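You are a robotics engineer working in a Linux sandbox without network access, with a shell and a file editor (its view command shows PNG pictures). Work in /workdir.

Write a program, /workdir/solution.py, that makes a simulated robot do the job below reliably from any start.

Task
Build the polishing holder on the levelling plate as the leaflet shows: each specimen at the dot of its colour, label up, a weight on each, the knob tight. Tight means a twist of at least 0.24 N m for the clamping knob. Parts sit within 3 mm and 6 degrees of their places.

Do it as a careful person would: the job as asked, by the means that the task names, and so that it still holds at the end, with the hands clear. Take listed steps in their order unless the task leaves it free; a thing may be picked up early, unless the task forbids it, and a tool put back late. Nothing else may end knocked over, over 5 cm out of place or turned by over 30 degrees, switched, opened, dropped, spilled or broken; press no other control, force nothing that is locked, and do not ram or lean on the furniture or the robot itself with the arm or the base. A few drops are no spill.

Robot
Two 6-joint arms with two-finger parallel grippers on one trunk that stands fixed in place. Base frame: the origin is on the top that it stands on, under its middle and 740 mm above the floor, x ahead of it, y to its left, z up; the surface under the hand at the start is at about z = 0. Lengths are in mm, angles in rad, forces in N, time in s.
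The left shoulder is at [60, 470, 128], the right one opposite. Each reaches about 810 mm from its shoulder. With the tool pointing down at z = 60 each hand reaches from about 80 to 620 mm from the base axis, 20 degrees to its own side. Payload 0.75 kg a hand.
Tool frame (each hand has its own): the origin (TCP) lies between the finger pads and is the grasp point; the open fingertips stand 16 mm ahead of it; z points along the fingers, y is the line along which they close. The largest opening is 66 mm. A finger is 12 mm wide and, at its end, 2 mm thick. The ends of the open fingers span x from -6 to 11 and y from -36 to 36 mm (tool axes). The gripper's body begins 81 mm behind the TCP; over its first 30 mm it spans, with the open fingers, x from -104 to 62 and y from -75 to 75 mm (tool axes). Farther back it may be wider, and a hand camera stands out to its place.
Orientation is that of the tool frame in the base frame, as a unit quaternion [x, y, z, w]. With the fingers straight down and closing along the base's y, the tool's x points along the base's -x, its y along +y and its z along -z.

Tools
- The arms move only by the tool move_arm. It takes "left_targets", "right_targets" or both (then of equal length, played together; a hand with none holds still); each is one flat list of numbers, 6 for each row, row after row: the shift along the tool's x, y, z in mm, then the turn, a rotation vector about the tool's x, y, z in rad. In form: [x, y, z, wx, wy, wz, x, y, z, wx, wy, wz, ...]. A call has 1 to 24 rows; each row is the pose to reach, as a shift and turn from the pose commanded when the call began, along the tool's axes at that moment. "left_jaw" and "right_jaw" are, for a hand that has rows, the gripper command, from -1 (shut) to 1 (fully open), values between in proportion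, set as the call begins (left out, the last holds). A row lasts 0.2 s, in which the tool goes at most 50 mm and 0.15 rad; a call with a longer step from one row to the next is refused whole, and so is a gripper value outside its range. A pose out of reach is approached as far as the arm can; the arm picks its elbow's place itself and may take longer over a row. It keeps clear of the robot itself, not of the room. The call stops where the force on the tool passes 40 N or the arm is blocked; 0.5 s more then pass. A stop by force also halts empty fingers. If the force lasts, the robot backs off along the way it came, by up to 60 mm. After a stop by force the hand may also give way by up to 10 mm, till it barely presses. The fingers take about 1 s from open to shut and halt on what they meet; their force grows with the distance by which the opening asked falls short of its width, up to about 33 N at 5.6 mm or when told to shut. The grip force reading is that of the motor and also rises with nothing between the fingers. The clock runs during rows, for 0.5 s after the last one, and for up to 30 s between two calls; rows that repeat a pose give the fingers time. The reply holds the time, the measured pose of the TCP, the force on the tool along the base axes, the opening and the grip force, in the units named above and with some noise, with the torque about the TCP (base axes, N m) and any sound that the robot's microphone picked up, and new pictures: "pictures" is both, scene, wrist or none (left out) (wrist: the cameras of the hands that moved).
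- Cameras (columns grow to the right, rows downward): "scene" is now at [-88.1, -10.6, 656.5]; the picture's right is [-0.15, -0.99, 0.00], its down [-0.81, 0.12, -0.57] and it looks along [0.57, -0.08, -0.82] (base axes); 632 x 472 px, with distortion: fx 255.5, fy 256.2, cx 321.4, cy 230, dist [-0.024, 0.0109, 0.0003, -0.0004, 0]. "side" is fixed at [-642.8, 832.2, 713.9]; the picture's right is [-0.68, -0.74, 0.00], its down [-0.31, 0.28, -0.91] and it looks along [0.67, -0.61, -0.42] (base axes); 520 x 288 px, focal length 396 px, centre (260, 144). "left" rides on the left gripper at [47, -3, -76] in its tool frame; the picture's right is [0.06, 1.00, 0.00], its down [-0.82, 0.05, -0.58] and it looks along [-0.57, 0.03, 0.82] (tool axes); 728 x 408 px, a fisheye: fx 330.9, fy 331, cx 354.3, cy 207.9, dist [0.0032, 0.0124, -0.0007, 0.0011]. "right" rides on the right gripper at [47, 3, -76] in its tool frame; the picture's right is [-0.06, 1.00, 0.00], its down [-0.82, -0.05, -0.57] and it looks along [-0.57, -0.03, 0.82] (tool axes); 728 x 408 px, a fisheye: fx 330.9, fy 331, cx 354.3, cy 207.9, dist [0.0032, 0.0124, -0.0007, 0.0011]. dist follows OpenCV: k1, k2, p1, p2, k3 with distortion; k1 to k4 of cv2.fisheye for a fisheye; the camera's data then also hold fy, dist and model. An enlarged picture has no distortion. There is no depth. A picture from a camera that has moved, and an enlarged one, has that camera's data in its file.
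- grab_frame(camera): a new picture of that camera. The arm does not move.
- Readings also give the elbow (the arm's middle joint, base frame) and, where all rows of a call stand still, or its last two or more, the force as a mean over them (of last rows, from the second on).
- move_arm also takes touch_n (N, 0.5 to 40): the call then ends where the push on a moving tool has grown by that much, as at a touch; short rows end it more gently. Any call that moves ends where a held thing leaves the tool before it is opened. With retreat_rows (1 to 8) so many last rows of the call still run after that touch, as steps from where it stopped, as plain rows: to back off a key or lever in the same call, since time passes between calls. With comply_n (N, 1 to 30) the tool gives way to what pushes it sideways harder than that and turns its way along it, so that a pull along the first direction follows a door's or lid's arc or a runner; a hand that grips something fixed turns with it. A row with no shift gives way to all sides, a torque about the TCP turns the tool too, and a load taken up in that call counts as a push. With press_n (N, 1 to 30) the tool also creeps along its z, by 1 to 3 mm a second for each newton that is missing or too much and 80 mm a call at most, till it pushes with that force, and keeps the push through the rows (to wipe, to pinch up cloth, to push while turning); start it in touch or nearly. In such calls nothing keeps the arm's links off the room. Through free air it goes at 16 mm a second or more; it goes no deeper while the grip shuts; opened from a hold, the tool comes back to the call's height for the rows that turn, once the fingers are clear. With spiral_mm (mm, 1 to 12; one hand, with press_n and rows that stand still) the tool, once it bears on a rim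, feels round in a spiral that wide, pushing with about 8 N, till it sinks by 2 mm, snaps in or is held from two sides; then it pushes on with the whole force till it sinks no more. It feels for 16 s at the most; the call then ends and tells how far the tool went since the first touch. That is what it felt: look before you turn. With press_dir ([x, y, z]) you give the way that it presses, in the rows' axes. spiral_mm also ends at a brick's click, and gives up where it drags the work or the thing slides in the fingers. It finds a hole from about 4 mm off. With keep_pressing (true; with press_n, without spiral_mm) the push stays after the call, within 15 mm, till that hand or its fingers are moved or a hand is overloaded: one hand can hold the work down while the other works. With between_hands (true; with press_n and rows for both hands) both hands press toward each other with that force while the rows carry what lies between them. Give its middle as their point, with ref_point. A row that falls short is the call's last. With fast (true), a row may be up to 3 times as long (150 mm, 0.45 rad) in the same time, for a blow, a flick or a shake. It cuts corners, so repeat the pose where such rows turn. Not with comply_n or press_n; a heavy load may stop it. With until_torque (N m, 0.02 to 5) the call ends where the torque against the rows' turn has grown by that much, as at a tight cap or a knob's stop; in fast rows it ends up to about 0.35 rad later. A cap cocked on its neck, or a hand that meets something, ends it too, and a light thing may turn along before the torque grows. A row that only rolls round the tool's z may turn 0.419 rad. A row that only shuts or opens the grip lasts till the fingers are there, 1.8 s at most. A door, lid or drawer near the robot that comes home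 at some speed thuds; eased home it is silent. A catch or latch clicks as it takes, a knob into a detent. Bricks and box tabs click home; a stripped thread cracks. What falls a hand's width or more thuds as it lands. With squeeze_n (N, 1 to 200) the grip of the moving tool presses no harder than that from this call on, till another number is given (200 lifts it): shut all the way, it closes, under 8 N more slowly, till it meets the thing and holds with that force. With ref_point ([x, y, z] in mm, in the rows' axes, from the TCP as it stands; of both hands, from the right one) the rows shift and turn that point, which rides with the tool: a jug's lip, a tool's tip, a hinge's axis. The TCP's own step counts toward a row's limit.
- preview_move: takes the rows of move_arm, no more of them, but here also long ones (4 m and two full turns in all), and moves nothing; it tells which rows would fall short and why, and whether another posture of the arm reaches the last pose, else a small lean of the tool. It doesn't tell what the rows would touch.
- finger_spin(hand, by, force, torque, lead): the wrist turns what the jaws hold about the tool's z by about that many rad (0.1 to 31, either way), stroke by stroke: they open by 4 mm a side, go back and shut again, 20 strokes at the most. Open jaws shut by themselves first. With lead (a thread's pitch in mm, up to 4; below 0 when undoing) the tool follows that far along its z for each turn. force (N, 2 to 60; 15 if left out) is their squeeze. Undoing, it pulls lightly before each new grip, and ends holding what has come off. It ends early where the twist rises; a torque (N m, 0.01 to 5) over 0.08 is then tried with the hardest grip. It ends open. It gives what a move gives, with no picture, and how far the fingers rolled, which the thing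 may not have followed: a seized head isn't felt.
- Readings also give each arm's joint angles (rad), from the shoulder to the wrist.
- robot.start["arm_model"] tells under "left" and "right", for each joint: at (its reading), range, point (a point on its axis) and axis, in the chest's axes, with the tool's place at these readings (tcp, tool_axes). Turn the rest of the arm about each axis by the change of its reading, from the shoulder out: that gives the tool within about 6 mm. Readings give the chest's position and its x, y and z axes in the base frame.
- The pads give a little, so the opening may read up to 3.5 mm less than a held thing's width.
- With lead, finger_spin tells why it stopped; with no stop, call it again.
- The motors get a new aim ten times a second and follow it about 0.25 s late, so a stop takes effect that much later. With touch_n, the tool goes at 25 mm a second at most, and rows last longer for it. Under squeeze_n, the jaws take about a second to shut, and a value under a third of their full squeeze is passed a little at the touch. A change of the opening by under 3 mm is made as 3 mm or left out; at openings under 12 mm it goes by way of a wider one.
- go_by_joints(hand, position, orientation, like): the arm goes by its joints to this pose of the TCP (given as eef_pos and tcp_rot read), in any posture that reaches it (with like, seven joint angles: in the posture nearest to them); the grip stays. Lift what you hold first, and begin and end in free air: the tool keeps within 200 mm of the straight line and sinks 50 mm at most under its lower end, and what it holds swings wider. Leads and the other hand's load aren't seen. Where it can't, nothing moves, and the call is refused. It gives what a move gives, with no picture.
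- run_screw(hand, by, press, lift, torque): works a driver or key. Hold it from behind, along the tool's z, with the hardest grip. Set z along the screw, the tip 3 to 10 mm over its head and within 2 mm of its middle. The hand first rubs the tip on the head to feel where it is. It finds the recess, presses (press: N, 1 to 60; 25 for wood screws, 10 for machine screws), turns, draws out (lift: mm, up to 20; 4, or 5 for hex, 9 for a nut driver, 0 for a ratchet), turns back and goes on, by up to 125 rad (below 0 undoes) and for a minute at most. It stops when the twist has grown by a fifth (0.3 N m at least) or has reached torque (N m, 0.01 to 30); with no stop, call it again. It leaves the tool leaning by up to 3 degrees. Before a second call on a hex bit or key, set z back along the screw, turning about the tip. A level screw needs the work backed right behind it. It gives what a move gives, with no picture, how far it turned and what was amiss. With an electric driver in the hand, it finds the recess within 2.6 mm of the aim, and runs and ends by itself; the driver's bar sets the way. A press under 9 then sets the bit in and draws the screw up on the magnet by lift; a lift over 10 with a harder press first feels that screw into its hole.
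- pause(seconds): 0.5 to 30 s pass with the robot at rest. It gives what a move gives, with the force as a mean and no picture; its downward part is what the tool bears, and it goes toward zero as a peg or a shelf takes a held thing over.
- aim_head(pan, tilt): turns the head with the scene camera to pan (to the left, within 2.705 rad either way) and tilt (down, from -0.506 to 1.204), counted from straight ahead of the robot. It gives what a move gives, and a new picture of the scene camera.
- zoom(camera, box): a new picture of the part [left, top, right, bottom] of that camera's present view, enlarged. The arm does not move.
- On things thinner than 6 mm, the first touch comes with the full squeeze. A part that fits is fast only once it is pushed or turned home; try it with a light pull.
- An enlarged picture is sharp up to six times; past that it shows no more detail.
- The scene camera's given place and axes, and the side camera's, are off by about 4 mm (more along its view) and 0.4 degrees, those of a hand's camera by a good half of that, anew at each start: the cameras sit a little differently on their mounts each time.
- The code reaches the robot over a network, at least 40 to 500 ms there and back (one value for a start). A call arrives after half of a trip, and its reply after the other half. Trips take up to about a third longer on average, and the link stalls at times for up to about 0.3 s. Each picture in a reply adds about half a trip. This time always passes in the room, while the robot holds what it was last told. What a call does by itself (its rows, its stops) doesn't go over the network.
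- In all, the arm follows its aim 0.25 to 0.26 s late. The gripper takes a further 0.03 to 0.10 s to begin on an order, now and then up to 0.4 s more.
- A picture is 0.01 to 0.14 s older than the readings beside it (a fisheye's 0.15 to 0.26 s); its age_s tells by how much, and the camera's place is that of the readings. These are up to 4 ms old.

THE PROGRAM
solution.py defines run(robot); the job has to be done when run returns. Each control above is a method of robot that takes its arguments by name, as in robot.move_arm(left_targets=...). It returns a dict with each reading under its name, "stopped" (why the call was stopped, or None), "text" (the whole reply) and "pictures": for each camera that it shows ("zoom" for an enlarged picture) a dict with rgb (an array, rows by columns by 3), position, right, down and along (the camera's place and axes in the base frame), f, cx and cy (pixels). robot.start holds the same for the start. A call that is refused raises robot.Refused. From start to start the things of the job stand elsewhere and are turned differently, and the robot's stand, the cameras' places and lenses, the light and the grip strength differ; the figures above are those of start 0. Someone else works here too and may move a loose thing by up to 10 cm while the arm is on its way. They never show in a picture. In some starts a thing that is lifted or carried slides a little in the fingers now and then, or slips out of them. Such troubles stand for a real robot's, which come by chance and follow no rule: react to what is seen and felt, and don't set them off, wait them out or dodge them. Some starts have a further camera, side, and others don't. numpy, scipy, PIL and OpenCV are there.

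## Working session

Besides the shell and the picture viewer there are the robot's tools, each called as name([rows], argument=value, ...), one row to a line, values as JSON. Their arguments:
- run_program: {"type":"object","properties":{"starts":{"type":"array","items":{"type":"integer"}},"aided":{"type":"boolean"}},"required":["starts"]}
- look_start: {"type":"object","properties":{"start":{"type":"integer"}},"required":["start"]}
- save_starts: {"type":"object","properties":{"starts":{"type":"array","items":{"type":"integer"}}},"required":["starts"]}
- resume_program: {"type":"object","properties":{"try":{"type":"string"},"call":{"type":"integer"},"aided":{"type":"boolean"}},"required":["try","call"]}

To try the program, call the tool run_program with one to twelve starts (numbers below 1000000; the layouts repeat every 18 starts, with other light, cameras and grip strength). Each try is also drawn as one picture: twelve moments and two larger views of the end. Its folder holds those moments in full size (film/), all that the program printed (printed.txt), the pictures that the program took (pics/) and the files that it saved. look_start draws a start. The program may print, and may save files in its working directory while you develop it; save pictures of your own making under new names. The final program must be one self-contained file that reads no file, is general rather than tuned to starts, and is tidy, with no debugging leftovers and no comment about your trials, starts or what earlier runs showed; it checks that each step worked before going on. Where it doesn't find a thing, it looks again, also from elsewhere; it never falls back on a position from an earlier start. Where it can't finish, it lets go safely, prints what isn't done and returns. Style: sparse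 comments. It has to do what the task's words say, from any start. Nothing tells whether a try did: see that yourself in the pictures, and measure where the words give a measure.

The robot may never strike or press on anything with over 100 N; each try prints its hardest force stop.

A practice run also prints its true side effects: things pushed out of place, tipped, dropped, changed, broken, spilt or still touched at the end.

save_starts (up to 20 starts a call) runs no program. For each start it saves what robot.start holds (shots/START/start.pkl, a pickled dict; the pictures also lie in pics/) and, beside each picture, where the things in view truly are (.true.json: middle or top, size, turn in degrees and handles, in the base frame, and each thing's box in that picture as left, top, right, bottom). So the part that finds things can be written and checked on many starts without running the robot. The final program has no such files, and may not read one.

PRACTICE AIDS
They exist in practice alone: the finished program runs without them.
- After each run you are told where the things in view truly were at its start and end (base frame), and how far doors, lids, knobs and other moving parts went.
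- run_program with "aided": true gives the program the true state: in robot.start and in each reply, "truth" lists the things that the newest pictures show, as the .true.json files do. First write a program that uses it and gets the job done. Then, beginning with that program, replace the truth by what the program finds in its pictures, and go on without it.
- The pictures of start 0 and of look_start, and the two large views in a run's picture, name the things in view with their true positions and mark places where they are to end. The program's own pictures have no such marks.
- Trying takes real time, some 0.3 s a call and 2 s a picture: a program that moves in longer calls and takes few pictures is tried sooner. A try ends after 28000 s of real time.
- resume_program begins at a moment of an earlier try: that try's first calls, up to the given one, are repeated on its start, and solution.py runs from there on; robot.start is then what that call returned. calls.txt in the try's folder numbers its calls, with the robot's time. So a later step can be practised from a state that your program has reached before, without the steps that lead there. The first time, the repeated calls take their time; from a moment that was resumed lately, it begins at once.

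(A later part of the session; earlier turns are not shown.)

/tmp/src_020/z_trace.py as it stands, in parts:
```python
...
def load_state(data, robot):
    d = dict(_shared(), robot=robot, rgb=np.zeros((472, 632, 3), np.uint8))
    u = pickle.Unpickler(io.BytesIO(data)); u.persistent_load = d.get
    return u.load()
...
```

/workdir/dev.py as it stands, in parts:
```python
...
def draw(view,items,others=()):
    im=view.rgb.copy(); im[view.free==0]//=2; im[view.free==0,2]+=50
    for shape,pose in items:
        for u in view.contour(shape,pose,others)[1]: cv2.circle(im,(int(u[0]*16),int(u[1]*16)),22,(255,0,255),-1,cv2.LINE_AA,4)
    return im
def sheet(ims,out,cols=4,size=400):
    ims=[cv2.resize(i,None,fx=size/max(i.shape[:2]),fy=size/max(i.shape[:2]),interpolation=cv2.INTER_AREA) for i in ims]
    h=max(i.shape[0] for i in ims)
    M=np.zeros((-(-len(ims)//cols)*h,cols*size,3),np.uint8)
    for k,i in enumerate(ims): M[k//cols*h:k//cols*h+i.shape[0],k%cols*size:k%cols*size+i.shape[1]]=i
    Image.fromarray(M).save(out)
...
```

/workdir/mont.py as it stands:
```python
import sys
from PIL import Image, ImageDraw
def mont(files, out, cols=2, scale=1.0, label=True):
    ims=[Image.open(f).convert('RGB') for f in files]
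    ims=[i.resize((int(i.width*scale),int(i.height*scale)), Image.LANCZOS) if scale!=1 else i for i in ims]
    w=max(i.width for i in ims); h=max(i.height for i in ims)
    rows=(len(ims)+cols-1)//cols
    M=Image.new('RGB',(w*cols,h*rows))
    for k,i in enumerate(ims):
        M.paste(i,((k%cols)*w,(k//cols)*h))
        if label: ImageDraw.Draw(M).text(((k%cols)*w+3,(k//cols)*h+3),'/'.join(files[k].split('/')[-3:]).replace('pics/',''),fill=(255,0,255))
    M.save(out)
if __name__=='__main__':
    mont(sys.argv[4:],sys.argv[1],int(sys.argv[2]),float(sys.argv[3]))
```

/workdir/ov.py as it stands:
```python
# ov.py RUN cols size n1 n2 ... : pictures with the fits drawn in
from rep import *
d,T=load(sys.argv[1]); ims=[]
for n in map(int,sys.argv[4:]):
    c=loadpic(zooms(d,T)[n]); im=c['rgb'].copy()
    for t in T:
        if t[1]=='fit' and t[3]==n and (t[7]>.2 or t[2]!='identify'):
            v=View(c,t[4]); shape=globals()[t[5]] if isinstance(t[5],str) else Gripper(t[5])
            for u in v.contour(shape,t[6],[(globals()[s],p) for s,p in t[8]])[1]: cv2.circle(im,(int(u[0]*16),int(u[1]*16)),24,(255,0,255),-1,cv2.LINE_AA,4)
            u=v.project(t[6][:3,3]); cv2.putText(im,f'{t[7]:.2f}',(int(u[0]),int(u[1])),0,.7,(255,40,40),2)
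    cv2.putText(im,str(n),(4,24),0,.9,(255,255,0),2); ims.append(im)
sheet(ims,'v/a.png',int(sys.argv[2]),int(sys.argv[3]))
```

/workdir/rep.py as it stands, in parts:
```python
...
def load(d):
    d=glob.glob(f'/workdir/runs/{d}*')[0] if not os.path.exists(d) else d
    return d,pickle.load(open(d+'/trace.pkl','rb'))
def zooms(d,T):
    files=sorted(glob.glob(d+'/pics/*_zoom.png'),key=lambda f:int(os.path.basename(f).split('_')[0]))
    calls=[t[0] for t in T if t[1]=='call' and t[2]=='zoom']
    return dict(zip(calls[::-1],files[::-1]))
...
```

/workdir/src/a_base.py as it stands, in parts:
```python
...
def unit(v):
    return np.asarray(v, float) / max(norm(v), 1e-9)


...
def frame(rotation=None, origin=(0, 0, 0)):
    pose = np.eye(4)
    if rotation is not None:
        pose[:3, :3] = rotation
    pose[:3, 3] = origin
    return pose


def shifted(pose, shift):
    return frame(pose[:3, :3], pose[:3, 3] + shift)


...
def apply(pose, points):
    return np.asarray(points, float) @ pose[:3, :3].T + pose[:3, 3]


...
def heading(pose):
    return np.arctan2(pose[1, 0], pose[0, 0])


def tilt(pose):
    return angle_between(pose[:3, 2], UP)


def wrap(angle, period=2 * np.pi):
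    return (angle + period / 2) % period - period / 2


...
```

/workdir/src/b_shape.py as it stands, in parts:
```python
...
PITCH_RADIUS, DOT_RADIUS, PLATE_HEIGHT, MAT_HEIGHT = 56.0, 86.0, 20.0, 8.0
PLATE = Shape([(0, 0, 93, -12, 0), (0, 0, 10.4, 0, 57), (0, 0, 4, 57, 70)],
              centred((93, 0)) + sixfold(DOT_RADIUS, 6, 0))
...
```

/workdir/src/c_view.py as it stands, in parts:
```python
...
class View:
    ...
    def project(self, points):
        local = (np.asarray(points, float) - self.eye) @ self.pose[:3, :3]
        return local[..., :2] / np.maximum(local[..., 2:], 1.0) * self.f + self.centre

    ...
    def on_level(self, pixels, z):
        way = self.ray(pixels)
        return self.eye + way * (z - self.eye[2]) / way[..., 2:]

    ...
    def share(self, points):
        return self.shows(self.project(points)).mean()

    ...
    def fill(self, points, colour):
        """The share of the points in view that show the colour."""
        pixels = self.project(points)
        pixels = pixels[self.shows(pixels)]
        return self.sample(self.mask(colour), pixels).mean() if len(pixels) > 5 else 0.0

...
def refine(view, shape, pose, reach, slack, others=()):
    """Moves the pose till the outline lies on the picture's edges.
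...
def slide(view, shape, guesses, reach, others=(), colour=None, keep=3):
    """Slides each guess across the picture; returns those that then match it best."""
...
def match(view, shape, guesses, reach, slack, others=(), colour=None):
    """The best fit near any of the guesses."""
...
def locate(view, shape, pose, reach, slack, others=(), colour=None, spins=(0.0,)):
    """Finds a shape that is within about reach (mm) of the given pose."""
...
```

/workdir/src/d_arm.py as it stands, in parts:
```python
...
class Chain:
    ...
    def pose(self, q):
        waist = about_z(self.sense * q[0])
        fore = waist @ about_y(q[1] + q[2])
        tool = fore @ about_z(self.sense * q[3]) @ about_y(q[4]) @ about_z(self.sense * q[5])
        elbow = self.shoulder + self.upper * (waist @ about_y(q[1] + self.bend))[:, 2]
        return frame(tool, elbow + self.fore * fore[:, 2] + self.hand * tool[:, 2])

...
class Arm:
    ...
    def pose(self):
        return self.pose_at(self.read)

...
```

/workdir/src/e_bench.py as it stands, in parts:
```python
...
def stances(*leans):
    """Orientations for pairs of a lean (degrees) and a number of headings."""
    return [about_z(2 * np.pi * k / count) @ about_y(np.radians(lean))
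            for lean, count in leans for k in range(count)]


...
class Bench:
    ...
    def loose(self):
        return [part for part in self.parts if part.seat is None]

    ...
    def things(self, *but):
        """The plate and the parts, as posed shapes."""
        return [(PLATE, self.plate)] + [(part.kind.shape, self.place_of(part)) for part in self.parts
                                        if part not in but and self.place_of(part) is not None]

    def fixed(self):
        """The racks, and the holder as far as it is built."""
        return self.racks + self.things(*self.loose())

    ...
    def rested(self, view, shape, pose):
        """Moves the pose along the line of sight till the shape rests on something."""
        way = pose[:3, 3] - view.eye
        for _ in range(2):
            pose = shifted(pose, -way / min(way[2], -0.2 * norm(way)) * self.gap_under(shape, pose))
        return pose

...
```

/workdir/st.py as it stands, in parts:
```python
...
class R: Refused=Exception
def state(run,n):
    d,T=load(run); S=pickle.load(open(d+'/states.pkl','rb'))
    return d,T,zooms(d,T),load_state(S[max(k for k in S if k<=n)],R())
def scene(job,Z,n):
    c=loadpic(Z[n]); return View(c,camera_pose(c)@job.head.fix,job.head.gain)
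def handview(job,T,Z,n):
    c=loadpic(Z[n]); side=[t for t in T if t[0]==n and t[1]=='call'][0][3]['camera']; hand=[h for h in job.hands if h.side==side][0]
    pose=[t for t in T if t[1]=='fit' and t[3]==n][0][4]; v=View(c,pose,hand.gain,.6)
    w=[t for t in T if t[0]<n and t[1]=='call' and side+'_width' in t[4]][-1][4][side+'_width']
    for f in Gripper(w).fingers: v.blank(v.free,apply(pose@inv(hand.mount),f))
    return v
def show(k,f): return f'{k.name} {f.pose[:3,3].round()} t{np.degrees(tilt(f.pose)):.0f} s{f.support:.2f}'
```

```bash
cd /workdir && cat st.py dev.py ins.py; ls runs/023_start48/film; cat runs/023_start48/calls.txt | tail -5
```

```text
# helpers to replay perception offline on a saved job state
from rep import *
exec(open('/workdir/src/z_trace.py').read().split('_match, _init')[0].replace("def trace(*items):","def trace_(*items):")); trace=lambda *a:None
exec('def _shared'+open('/workdir/src/z_trace.py').read().split('def _shared')[1].split('def _saving')[0])
class R: Refused=Exception
def state(run,n):
    d,T=load(run); S=pickle.load(open(d+'/states.pkl','rb'))
    return d,T,zooms(d,T),load_state(S[max(k for k in S if k<=n)],R())
def scene(job,Z,n):
    c=loadpic(Z[n]); return View(c,camera_pose(c)@job.head.fix,job.head.gain)
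def handview(job,T,Z,n):
    c=loadpic(Z[n]); side=[t for t in T if t[0]==n and t[1]=='call'][0][3]['camera']; hand=[h for h in job.hands if h.side==side][0]
    pose=[t for t in T if t[1]=='fit' and t[3]==n][0][4]; v=View(c,pose,hand.gain,.6)
    w=[t for t in T if t[0]<n and t[1]=='call' and side+'_width' in t[4]][-1][4][side+'_width']
    for f in Gripper(w).fingers: v.blank(v.free,apply(pose@inv(hand.mount),f))
    return v
def show(k,f): return f'{k.name} {f.pose[:3,3].round()} t{np.degrees(tilt(f.pose)):.0f} s{f.support:.2f}'
import glob, json, pickle, sys, os
from PIL import Image
for f in sorted(glob.glob('/workdir/src/[a-y]_*.py')): exec(compile(open(f).read(),f,'exec'))
np.set_printoptions(suppress=True,linewidth=170,precision=2)
def loadpic(f):
    c=json.load(open(f.replace('.png','.json'))); c['rgb']=np.array(Image.open(f).convert('RGB')); return c
def draw(view,items,others=()):
    im=view.rgb.copy(); im[view.free==0]//=2; im[view.free==0,2]+=50
    for shape,pose in items:
        for u in view.contour(shape,pose,others)[1]: cv2.circle(im,(int(u[0]*16),int(u[1]*16)),22,(255,0,255),-1,cv2.LINE_AA,4)
    return im
def sheet(ims,out,cols=4,size=400):
    ims=[cv2.resize(i,None,fx=size/max(i.shape[:2]),fy=size/max(i.shape[:2]),interpolation=cv2.INTER_AREA) for i in ims]
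    h=max(i.shape[0] for i in ims)
    M=np.zeros((-(-len(ims)//cols)*h,cols*size,3),np.uint8)
    for k,i in enumerate(ims): M[k//cols*h:k//cols*h+i.shape[0],k%cols*size:k%cols*size+i.shape[1]]=i
    Image.fromarray(M).save(out)
def truth(n):
    return json.load(open(f'/workdir/shots/{n%18}/pics/000_scene.true.json'))['things']
def surveys():
    for d in sorted(glob.glob('/workdir/runs/00[78]_*')):
        yield int(d.split('start')[1]),[loadpic(f) for f in sorted(glob.glob(d+'/pics/*zoom.png'))]
def pinhole(c,f=520,n=728):
    K=np.array([[c['f'],0,c['cx']-.5],[0,c['fy'],c['cy']-.5],[0,0,1]]); P=np.array([[f,0,n/2-.5],[0,f,n/2-.5],[0,0,1]])
    m=cv2.fisheye.initUndistortRectifyMap(K,np.array(c['dist'],float),np.eye(3),P,(n,n),cv2.CV_32FC1)
    return dict(c,rgb=cv2.remap(c['rgb'],*m,cv2.INTER_CUBIC),f=f,cx=n/2,cy=n/2)
# ins.py RUNPREFIX : insertion attempts per kind
from rep import *
from collections import defaultdict
S=defaultdict(list)
for d in sorted(sum((glob.glob(f'runs/{a}*') for a in sys.argv[1:]),[])):
    T=load(d)[1]; cur=None
    for t in T:
        if t[1]=='plan': kind=t[2].split()[-1] if 'disc' not in t[2] else t[2]; cur=None; first=True
        if t[1]=='lined': cur=[d.split('start')[1],t[0],first,[]]; S[kind].append(cur); first=False
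        if t[1]=='lower' and cur: cur[3].append((t[2],t[3][2]))
        if t[1]=='trouble': cur=None
for k,v in S.items():
    bad=[a for a in v if a[3] and a[3][-1][1]>3]; ok=[a for a in v if a[3] and a[3][-1][1]<=3]
    print(k,'first tries',sum(a[2] for a in v),'blocked first',sum(a[2] for a in bad),'blocked later',sum(not a[2] for a in bad),'| max lag of good ones %.1f'%max([z-x for a in ok for x,z in a[3][:-1]]+[0]),'final %.1f..%.1f'%(min(a[3][-1][1] for a in ok),max(a[3][-1][1] for a in ok)))
    if bad: print('    ',' '.join(f'{a[0]}:{a[1]}@{a[3][-1][1]:.1f}' for a in bad[:24]))
00_0s.png
01_42s.png
02_69s.png
03_106s.png
04_150s.png
05_193s.png
06_271s.png
07_340s.png
08_473s.png
09_655s.png
10_729s.png
11_851s.png
491 843.0 s move_arm
492 845.4 s move_arm
493 845.5 s zoom
494 850.9 s move_arm
495 851.1 s zoom
```

```bash
cd /workdir && export OMP_NUM_THREADS=1; cat > k6.py <<'E'
from st import *
for d in sorted(sum((glob.glob(f'runs/{a}*') for a in sys.argv[1:]),[])):
    d,T=load(d); Z=zooms(d,T); S=pickle.load(open(d+'/states.pkl','rb'))
    out=[]
    for t in T:
        if t[1]=='call' and t[2]=='zoom' and t[3]['camera']=='scene':
            n=t[0]; k=max(k for k in S if k<=n); job=load_state(S[k],R())
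            if not job.ready: continue
            b=t[3]['box']
            if b[2]-b[0]>140: continue
            v=scene(job,Z,n); B=job.bench
            if v.share(apply(B.plate,PLATE.skin))<.95: continue
            built=[x for x in B.things(*B.loose()) if x[0] is not PLATE]
            f=locate(v,PLATE,B.plate,6,(4,0.01,0.05),built)
            m=v.on_level(v.project(f.pose[:3,3]),PLATE_HEIGHT)-B.plate[:3,3]
            out.append(f'{n}({len(built)}):{m[0]:.1f},{m[1]:.1f},{np.degrees(wrap(heading(f.pose)-heading(B.plate))):.1f}°s{f.support:.1f}')
    print(os.path.basename(d),' '.join(out))
E
python3 k6.py 022 023
```

```text
022_start3 76(1):-0.0,0.0,-0.0°s0.7 209(7):-0.0,0.0,-0.1°s0.7 234(8):-0.0,0.0,-0.0°s0.7 256(9):0.0,0.0,-0.0°s0.6 465(15):-0.2,-0.2,-0.0°s0.6 466(15):-0.2,-0.2,-0.0°s0.6 467(15):-0.2,-0.2,-0.1°s0.6 498(16):-0.2,-0.2,-0.0°s0.6
022_start42 59(1):-0.0,-0.0,0.0°s0.8 96(2):-0.1,0.0,0.0°s0.7 97(2):-0.0,-0.0,0.0°s0.8 117(2):-0.1,0.0,0.0°s0.7 118(2):-0.0,-0.0,0.0°s0.8 252(7):-0.0,-0.0,-0.0°s0.7 277(8):0.0,-0.0,-0.0°s0.7 304(9):0.0,-0.0,-0.0°s0.7 536(16):-0.1,0.1,-0.1°s0.7
022_start46 63(1):0.1,-0.1,0.0°s0.7 178(7):0.2,-0.1,0.0°s0.7 204(8):0.1,-0.1,0.0°s0.7 232(9):0.2,-0.1,-0.0°s0.6 234(9):-0.0,-0.1,-0.0°s0.6 235(9):0.2,-0.1,-0.0°s0.6 454(16):0.3,0.2,-0.0°s0.6
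022_start47 60(1):0.0,0.1,0.0°s0.7 202(7):0.0,0.0,-0.0°s0.7 225(8):0.0,0.0,-0.0°s0.7 253(9):0.0,0.0,-0.0°s0.7 473(16):-0.2,0.4,-0.0°s0.7
022_start48 61(1):-0.0,-0.0,-0.0°s0.7 199(7):0.0,-0.1,-0.1°s0.7 226(8):0.0,-0.0,-0.1°s0.7 253(9):0.1,-0.0,-0.1°s0.6 338(10):0.0,0.5,0.0°s0.6 339(10):0.0,0.5,0.0°s0.6 340(10):0.1,0.4,0.0°s0.6 470(15):-0.0,0.5,0.1°s0.6 471(15):0.0,0.4,0.1°s0.6 483(15):0.0,0.4,0.0°s0.6 484(15):0.0,0.4,0.1°s0.6 525(15):0.0,0.4,0.0°s0.6 526(15):0.0,0.4,0.1°s0.6 569(15):0.0,0.4,0.0°s0.6 570(15):0.0,0.4,0.1°s0.6 626(15):0.0,0.4,0.0°s0.6 627(15):0.0,0.4,0.1°s0.6 695(15):0.0,0.4,0.0°s0.6 696(15):0.0,0.4,0.1°s0.6 764(15):0.0,0.4,0.1°s0.6 765(15):0.0,0.4,0.1°s0.6
022_start49 64(1):0.2,-0.0,-0.0°s0.7 195(7):0.2,-0.0,-0.1°s0.7 223(8):0.2,-0.1,-0.0°s0.7 247(9):0.2,-0.1,-0.1°s0.7 512(16):0.1,0.5,-0.1°s0.7
022_start51 59(1):0.3,-0.0,-0.0°s0.7 118(3):-0.0,0.0,-0.0°s0.7 119(3):0.3,-0.0,-0.0°s0.7 225(7):0.3,-0.0,-0.0°s0.7 251(8):0.3,-0.0,-0.0°s0.7 274(9):0.3,-0.0,-0.0°s0.6 425(11):-0.3,0.7,-0.1°s0.6 426(11):-0.3,0.7,-0.1°s0.6 427(11):-0.2,0.6,-0.1°s0.6 563(16):0.1,0.7,-0.1°s0.6
022_start8 64(1):-0.0,0.0,-0.0°s0.7 209(7):-0.0,0.2,-0.0°s0.7 232(8):-0.0,0.2,-0.0°s0.7 246(8):-0.0,0.2,-0.0°s0.7 247(8):-0.0,0.2,-0.0°s0.7 254(8):0.0,-0.0,0.1°s0.4 260(8):0.0,-0.0,-0.0°s0.4 261(8):0.0,-0.0,0.1°s0.4 268(8):0.0,-0.0,0.0°s0.4 274(8):0.0,0.0,-0.0°s0.4 275(8):0.0,-0.0,0.0°s0.4 282(8):0.0,-0.0,-0.0°s0.7 312(9):0.0,-0.0,-0.1°s0.7 535(16):0.0,0.0,-0.1°s0.7
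023_start36 60(1):0.0,0.0,0.0°s0.7 188(7):0.0,0.0,-0.0°s0.7 212(8):0.0,0.0,-0.0°s0.7 242(9):0.0,-0.0,-0.0°s0.6 470(16):-0.0,-0.8,-0.3°s0.6
023_start37 60(1):0.0,-0.0,0.0°s0.7 159(5):-0.0,-0.0,0.0°s0.7 160(5):0.0,-0.0,0.0°s0.7 209(7):0.0,0.0,0.0°s0.7 235(8):0.0,0.0,0.0°s0.7 258(9):0.1,0.0,-0.0°s0.6 472(16):-0.2,-0.2,-0.0°s0.6
023_start45 61(1):0.1,-0.0,-0.0°s0.7 198(7):0.1,-0.0,-0.1°s0.7 223(8):0.1,-0.0,-0.1°s0.7 250(9):0.1,0.0,-0.0°s0.6 473(16):0.6,-1.1,-0.8°s0.6
023_start48 63(1):-0.0,0.0,-0.0°s0.7 194(7):0.0,-0.1,-0.1°s0.7 220(8):0.0,-0.0,-0.1°s0.7 245(9):0.1,-0.0,-0.1°s0.6 495(16):0.5,-1.5,-0.8°s0.6
023_start50 60(1):0.0,0.0,0.1°s0.7 190(7):0.0,-0.0,0.0°s0.7 214(8):0.0,0.0,0.0°s0.7 242(9):0.1,0.0,0.0°s0.6 459(16):0.1,-0.1,-0.1°s0.6
023_start52 61(1):-0.0,0.0,0.0°s0.8 194(7):0.0,0.0,-0.0°s0.7 222(8):0.0,-0.0,-0.0°s0.7 250(9):0.0,-0.0,-0.0°s0.7 482(16):-0.1,-0.3,-0.0°s0.7
023_start53 61(1):0.0,0.0,0.0°s0.7 69(1):-0.1,0.1,0.0°s0.7 70(1):0.0,0.1,0.1°s0.7 206(7):0.1,0.0,-0.0°s0.7 230(8):0.1,-0.0,-0.1°s0.7 259(9):0.1,0.0,-0.0°s0.7 477(16):0.3,0.6,-0.0°s0.7
023_start64 62(1):0.2,0.1,0.0°s0.7 74(1):-0.0,0.1,0.0°s0.7 75(1):0.2,0.1,0.0°s0.7 207(7):0.2,0.1,0.0°s0.7 232(8):0.2,0.1,0.0°s0.7 246(8):-0.0,0.0,0.0°s0.6 247(8):0.2,0.1,0.0°s0.7 254(8):0.2,0.1,0.0°s0.7 279(9):0.2,0.0,-0.0°s0.6 490(16):-0.2,-0.6,-0.1°s0.6
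```

```bash
cd /workdir && export OMP_NUM_THREADS=1; for r in 023_start37 023_start64 023_start53; do echo == $r; python3 rep.py $r trouble; done; python3 rep.py 023_start37 135 160 all | cut -c1-190 | head -70
```

```text
== 023_start37
154 TROUBLE Failed('the right arm stopped: out of reach')
== 023_start64
69 TROUBLE Failed('the fingers missed the green specimen')
240 TROUBLE Failed('the left arm stopped: stopped in row 4 (left hand): the held thing left the tool; the commanded pose is now the measured one')
== 023_start53
65 TROUBLE Failed('the green specimen has moved')
135 call move_arm {'right_targets': 8} 
135 follow [-0.6 -0.4 -0.6][-0. -0.1 0.2]
135 travel right room 4 h160
136 call move_arm {'right_targets': 18} 
136 follow [-3.1 1. -6.6][-0.6 0.3 0.2]
137 call zoom {'camera': 'right', 'box': [150, 0, 558, 408]} 
137 fit measure_hold #137 SPECIMEN [269.3 -53.6  65.9] t1.1 s0.81
137 fit sight #137 DISC [ 271.4 -110.3   35.3] t0.2 s0.69
137 sight [-0.1 0.1 -3.1][ 0.2 -0.1 -0. ] s0.69 hold [ 2.1 -0.2 18.2] ax [ 0.  0. -1.]
138 call move_arm {'right_targets': 5} 
138 follow [ 0.4 -0.4 -0.6][-0.1 0.1 -0.5]
139 call zoom {'camera': 'right', 'box': [150, 0, 558, 408]} 
139 fit measure_hold #139 SPECIMEN [272.2 -54.5  47.5] t0.2 s0.84
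139 fit sight #139 DISC [ 271.2 -110.    32.3] t0.1 s0.73
139 sight [ 0.1 -0.1 -0.4][-0.1 -0.1 0.1] s0.73 hold [ 2.2 -0.2 18. ] ax [ 0.    0.01 -1.  ]
140 call move_arm {'right_targets': 2} 
140 follow [ 0.6 -0.9 -0.7][-0.1 -0.  0. ]
141 call move_arm {'right_targets': 2} 
141 follow [ 0.6 -0.9 -0.6][-0.1 -0.  0. ]
142 call move_arm {'right_targets': 2} 
142 follow [ 0.1 -0.2 -0.5][-0. -0.1 0.1]
142 lined [ 0.1 -0.2 15.5] 0.1
143 call move_arm {'right_targets': 11} 
143 follow [-0.7 0.2 1. ][-0.2 0.  0.1]
143 lower 7 [-0.7  0.1  8. ]
144 call move_arm {'right_targets': 8} 
144 follow [-0.4 0.2 -0.8][-0.2 0.1 -0.2]
144 lower 3 [-0.5  0.1  2.2]
145 call move_arm {'right_targets': 6} 
145 follow [-0.1 0.6 1.3][-0.1 -0. -0.3]
145 lower -1 [-0.1  0.6  0.3]
146 call move_arm {'right_targets': 4} 
146 follow [-0.  0.4 1.2][ 0.1 0.1 -0.2]
146 lower -2 [-0.1  0.4 -0.7]
147 call move_arm {'right_targets': 1, 'right_jaw': 0.1515151515151516} 
148 call move_arm {'right_targets': 8} 
148 follow [-0.  0.8 0.2][-0.2 0.1 -0.1]
149 call zoom {'camera': 'right', 'box': [150, 0, 558, 408]} 
149 fit sight #149 DISC [ 271.3 -110.    31.9] t0.1 s0.70
149 sight [ 0. -0. 0.][-0.1 0.  0. ] s0.70 hold [ 2.2 -0.2 18. ] ax [ 0.    0.01 -1.  ]
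149 fit sits #149 SPECIMEN [271.9 -53.5  30.7] t0.1 s0.71
149 CHECK red specimen [ 0.   0.7 -1.3  1.  -1.1  0.1] s0.71
149 state ['step']
149 PLAN blue specimen right lean 12/0.0 cost 0.8/0.6 final True
149 travel right room 4 h130
150 call move_arm {'right_targets': 15, 'right_jaw': 0.2727272727272727} 
150 follow [0.9 0.3 2.6][ 1.1 -0.3 -0.1]
151 call zoom {'camera': 'right', 'box': [150, 0, 558, 408]} 
151 fit identify #151 SPECIMEN [ 149.2 -354.3   18.9] t0.7 s0.48
151 fit identify #151 SPECIMEN [ 153.5 -354.1   18.4] t154.0 s0.95
151 PLAN blue specimen right lean 24/0.0 cost 1.0/0.3 final True
152 call move_arm {'right_targets': 5} 
152 follow [-0.4 -0.1 0.4][-0.3 0.  0.2]
153 call zoom {'camera': 'right', 'box': [150, 0, 558, 408]} 
153 fit take #153 SPECIMEN [ 153.6 -354.5   17.3] t26.0 s0.93
154 call move_arm {'right_targets': 7} 
154 TROUBLE Failed('the right arm stopped: out of reach')
154 state ['recover']
155 call move_arm {'right_targets': 10} 
155 follow [-0.8 1.9 -2.2][ 0.2 -0.2 -0. ]
156 call go_by_joints {'hand': 'right', 'position': [155.6295865764281, -351.65739279146385, 125.78530076627021], 'orientation': [-0.12761725862668089, 0.9895425258712549, -0.060809785344670
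156 travel right room 9 h0
157 call move_arm {'right_targets': 11} 
157 follow [-0.1 1. -1.7][-0.3 0.1 -0.1]
158 call zoom {'camera': 'scene', 'box': [38, 106, 602, 342]} 
158 fit find_plate #158 PLATE [226.4 -93.2  73. ] t0.1 s0.19
158 fit find_plate #158 PLATE [230.2 -95.9  66.8] t0.0 s0.19
158 fit find_plate #158 PLATE [237.3 -98.   57.8] t0.1 s0.21
158 fit find_plate #158 PLATE [ 247.4 -102.5   51.6] t0.1 s0.39
158 fit find_plate #158 PLATE [ 248.4 -102.9   49.7] t0.3 s0.39
```

```bash
cd /workdir && export OMP_NUM_THREADS=1; cat > k7.py <<'E'
from rep import *
d,T=load(sys.argv[1])
for t in T:
    if t[0] in map(int,sys.argv[2:]) and t[1]=='call': print(t[0],t[4]['text'][:1200]); print()
E
python3 k7.py 023_start37 154; python3 rep.py 023_start37 155 185 plan take trouble check survey; python3 rep.py 023_start64 60 100 all | grep -v "fit find_plate\|fit ident\|follow" | cut -c1-200 | head -40
```

```text
154 clock: 265.4
left_eef_pos: [289.8, 471.9, 300.9]
left_tcp_rot: [-0.028, 0.999, 0.019, 0.002]
left_wrist_force: [0.6, -0.7, 0.2]
left_torque: [-0.01, 0.03, 0.03]
left_width: 34.0
left_grip_force: 0.0
left_joint angles: [0.026, -0.4, 0.0, 1.724, -0.04, 1.815, 0.072]
left_elbow: [-2.2, 472.2, 427.9]
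right_eef_pos: [155.8, -355.4, 55.9]
right_tcp_rot: [-0.133, 0.989, -0.068, 0.021]
right_wrist_force: [0.7, -0.4, 4.9]
right_torque: [-0.13, 0.18, -0.04]
right_width: 42.2
right_grip_force: 0.1
right_joint angles: [1.03, -0.476, 0.0, 2.644, -0.133, 1.059, 0.833]
right_elbow: [17.0, -542.0, 422.0]
right hand out of reach, approached as far as the arm can: row 3 (row 3: the arm would meet the robot's body; short by 9.0 mm and 0.0 rad)
right joints allow a turn about the tool's z of: [0.0, -1.396]
chest position: [-0.2, 0.1, 127.9]
chest axes: [[1.0, 0.0, 0.0], [0.0, 1.0, 0.0], [0.0, 0.0, 1.0]]
head pan, tilt: [-0.002, 1.1]

160 CHECK blue specimen [-6.5  0.6 -2.8  7.1  0.7  0.8] s0.06
166 survey blu[151, -354, 18] whi[258, -270, 0] spa[212, 257, 1] gui[451, 237, 0] cla[297, 237, 0] loa[398, -163, 1] loa[418, -338, 0] loa[321, -340, 0] loa[380, -410, 1] loa[320, -271, 0] loa[320, -410, 1]
166 PLAN white specimen right lean 0/0.0 cost 0.1/0.1 final True
168 PLAN white specimen right lean 0/0.0 cost 0.0/0.0 final True
171 take [-1.   0.2 -0.4]
184 CHECK white specimen [-0.3 -0.7 -1.1  1.1 -0.8  0.5] s0.39
60 call move_arm {'right_targets': 12} 
60 travel right room 9 h0
61 call move_arm {'right_targets': 15} 
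62 call zoom {'camera': 'scene', 'box': [325, 176, 405, 249]} 
62 fit sits #62 DISC [ 261.1 -112.7   30.9] t0.3 s0.80
62 CHECK specimen disc [ 0.8  0.1 -1.1  0.4 -1.4  0.3] s0.80
62 state ['step']
62 PLAN green specimen right lean 0/0.0 cost 0.1/0.1 final True
62 travel right room 15 h0
63 call move_arm {'right_targets': 10, 'right_jaw': 0.2727272727272727} 
64 call zoom {'camera': 'right', 'box': [150, 0, 558, 408]} 
64 fit find #64 SPECIMEN [ 180.8 -293.7   16.2] t0.6 s0.83
64 fit find #64 SPECIMEN [ 239.4 -285.1   27.1] t0.2 s0.19
64 fit find #64 WEIGHT [ 308.4 -345.4   33.6] t0.6 s0.61
64 fit find #64 WEIGHT [ 285.5 -397.4   28.1] t0.5 s0.56
64 fit find #64 WEIGHT [ 272.5 -295.5   13.2] t90.0 s0.59
64 PLAN green specimen right lean 12/0.0 cost 0.2/0.1 final True
65 call move_arm {'right_targets': 7} 
66 call zoom {'camera': 'right', 'box': [150, 0, 558, 408]} 
66 fit take #66 SPECIMEN [ 242.4 -345.6   29.3] t22.0 s0.53
67 call move_arm {'right_targets': 7} 
68 call move_arm {'right_targets': 3} 
68 take [-0.5 -0.6 -0.7]
69 call move_arm {'right_targets': 1, 'right_jaw': -1.0} 
69 TROUBLE Failed('the fingers missed the green specimen')
69 state ['recover']
70 call move_arm {'right_targets': 1, 'right_jaw': 0.2727272727272727} 
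71 call move_arm {'right_targets': 10} 
71 travel right room 29 h0
72 call move_arm {'right_targets': 9} 
73 call zoom {'camera': 'scene', 'box': [119, 140, 527, 310]} 
74 call zoom {'camera': 'scene', 'box': [317, 182, 410, 259]} 
74 plate [array([-0.02,  0.05,  0.  ]), np.float64(0.00020675542310721884)]
75 call zoom {'camera': 'scene', 'box': [325, 176, 405, 249]} 
75 fit sits #75 SPECIMEN [ 253.6 -165.3   29.3] t1.8 s0.07
75 CHECK green specimen [-6.8  3.6 -2.7  7.9  1.9  1.8] s0.07
76 call zoom {'camera': 'scene', 'box': [356, 200, 543, 323]} 
77 call zoom {'camera': 'scene', 'box': [243, 201, 416, 323]} 
78 call zoom {'camera': 'scene', 'box': [119, 201, 299, 323]} 
79 call zoom {'camera': 'scene', 'box': [352, 136, 504, 230]} 
```

```bash
cd /workdir && export OMP_NUM_THREADS=1; python3 ov.py 023_start37 3 480 151 153 && cp v/a.png v/b.png && python3 ov.py 023_start64 3 480 64 66 && python3 mont.py v/c.png 1 1 v/b.png v/a.png
```

```text
(no output)
```

View /workdir/v/c.png

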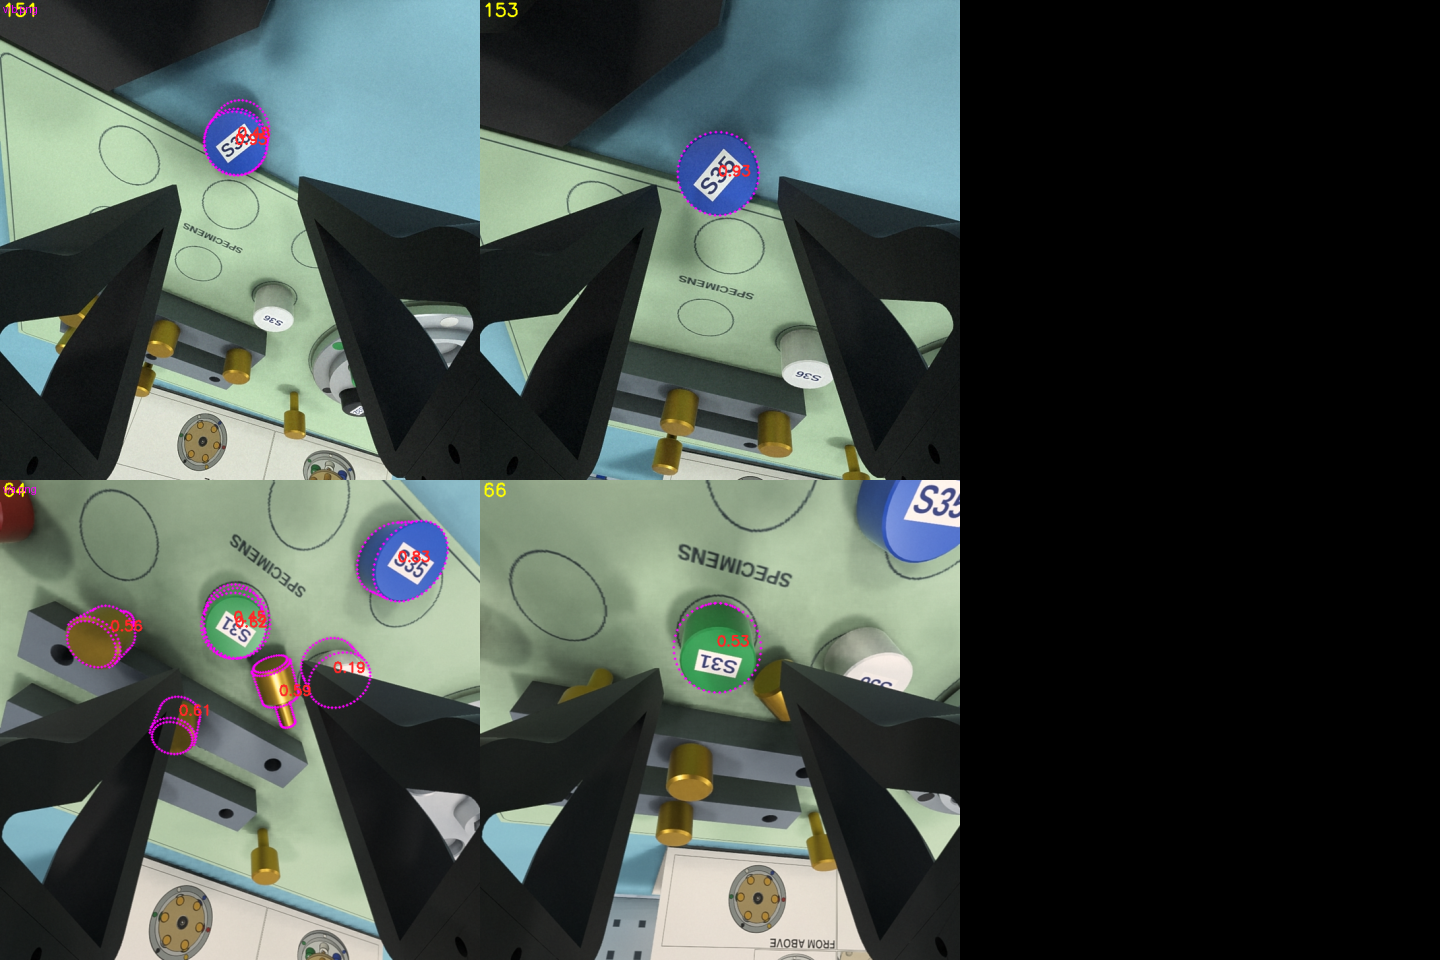

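```bash
cd /workdir && export OMP_NUM_THREADS=1; python3 rep.py 023_start64 64 66 @identify @take; python3 rep.py 023_start64 76 100 survey plan @identify take | tail -12 | cut -c1-260;  python3 rep.py 023_start37 185 210 plan take trouble check @take @identify
```

```text
64 fit identify #64 SPECIMEN [ 248.  -346.2   21.1] t178.9 s0.45
64 fit identify #64 SPECIMEN [ 249.1 -344.6   24.8] t22.1 s0.62
66 fit take #66 SPECIMEN [ 242.4 -345.6   29.3] t22.0 s0.53
81 fit identify #81 SPECIMEN [243.8 248.2  20. ] t153.8 s0.12
81 fit identify #81 WEIGHT [248.6 249.2  27.6] t179.2 s0.11
81 fit identify #81 WEIGHT [249.9 245.3  34.3] t145.8 s0.21
81 fit identify #81 RING [324.2 276.   13.6] t179.7 s0.39
81 fit identify #81 RING [326.5 277.4  12. ] t18.9 s0.83
81 fit identify #81 GUIDE [450.6 183.8  19.8] t0.4 s0.60
81 survey gre[248, -342, 1] bla[31, -135, 1] yel[4, -286, 1] red[264, -464, 1] blu[180, -292, 1] whi[242, -271, 0] spa[327, 278, 19] gui[451, 184, 0] cla[253, 254, 0] loa[398, -216, 1] loa[370, -343, 1] loa[411, -408, 1] loa[310, -343, 0] loa[283, -395, 1] loa
81 PLAN black specimen right lean 0/0.0 cost 0.2/0.1 final True
83 fit identify #83 SPECIMEN [  31.7 -135.7   11.5] t179.3 s0.59
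83 fit identify #83 SPECIMEN [  32.1 -136.1   18.3] t21.9 s0.44
83 PLAN black specimen right lean 0/0.0 cost 0.0/0.0 final True
87 take [ 0.4 -0.3  0.4]
186 fit identify #186 SPECIMEN [ 156.1 -355.5   22.5] t89.9 s0.39
186 fit identify #186 SPECIMEN [ 149.7 -354.1   13.1] t162.4 s0.80
186 PLAN blue specimen right lean 12/0.0 cost 0.9/0.7 final True
188 fit identify #188 SPECIMEN [ 148.2 -354.2   19.6] t0.7 s0.42
188 fit identify #188 SPECIMEN [ 152.6 -353.9   18.6] t24.8 s0.94
188 PLAN blue specimen right lean 24/0.0 cost 1.3/0.6 final True
190 fit take #190 SPECIMEN [ 152.3 -354.    17.4] t24.7 s0.93
192 take [0.3 0.2 0.1]
207 CHECK blue specimen [-0.3  0.6  0.6  0.6  0.7  0.5] s0.90
209 CHECK green specimen [-0.4 -0.1 -0.9  0.8 -0.6  0.8] s0.67
209 CHECK black specimen [-0.  -0.8 -1.2  0.9 -1.1  1.1] s0.63
209 CHECK yellow specimen [ 0.3  0.3 -0.9  0.5 -0.9  1.1] s0.69
209 CHECK red specimen [ 0.3  0.4 -1.1  0.6 -1.1  0.9] s0.67
209 CHECK blue specimen [ 0.2  1.1 -0.8  1.2 -0.7  1.1] s0.65
209 CHECK white specimen [-0.4  0.1 -1.1  0.9 -0.7  0.8] s0.63
209 PLAN spacer ring left lean 24/0.0 cost 1.5/0.8 final True
```

```bash
cd /workdir && export OMP_NUM_THREADS=1; cat > k8.py <<'E'
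from st import *
d,T,Z,job=state('023_start64',63)
v=handview(job,T,Z,64); B=job.bench; part=B.parts[1]; kind=part.kind; shape=kind.shape
print(part.pose[:3,3])
spot=apply(part.pose,shape.bulk)
others=[(o,p) for o,p in B.fixed() if norm(p[:3,3]-spot)<o.size+130]
g=[B.rested(v,shape,frame(r,spot-r@shape.bulk)) for r in stances((0,1),(90,14),(180,1))]
ims=[]
for s in slide(v,shape,g,0.4*16+10,others,kind.colour,4):
    f=refine(v,shape,s,2.0,(8,.05,.3),others); print(s[:3,3],np.degrees(tilt(s)),show(kind,f),v.fill(apply(f.pose,shape.flesh),'green'))
    ims+=[draw(v,[(shape,s)])[120:320,260:460],draw(v,[(shape,f.pose)])[120:320,260:460]]
for dz in (-8,-4,0,4):
    p=g[0]; way=unit(p[:3,3]-v.eye); p=shifted(p,way*dz/way[2])
    f=match(v,shape,[p],16,(8,.05,.3),others,'green'); print(dz,show(kind,f))
    ims+=[draw(v,[(shape,f.pose)])[120:320,260:460]]
sheet(ims,'v/a.png',4,350)
E
python3 k8.py
```

```text
[ 246.72 -342.     20.29]
[ 248.24 -345.22   19.61] 180.0 green specimen [ 248. -346.   21.] t179 s0.45 0.78125
[ 248.24 -345.22   19.61] 0.0 green specimen [ 248. -346.   21.] t1 s0.45 0.78125
[ 248.39 -344.2    24.77] 90.0 green specimen [ 249. -345.   24.] t90 s0.22 0.59375
[ 248.39 -344.2    24.77] 90.0 green specimen [ 249. -345.   24.] t90 s0.22 0.59375
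-8 green specimen [ 250. -344.   14.] t2 s0.67
-4 green specimen [ 249. -344.   16.] t0 s0.62
0 green specimen [ 248. -346.   21.] t1 s0.45
4 green specimen [ 246. -346.   24.] t1 s0.43
```

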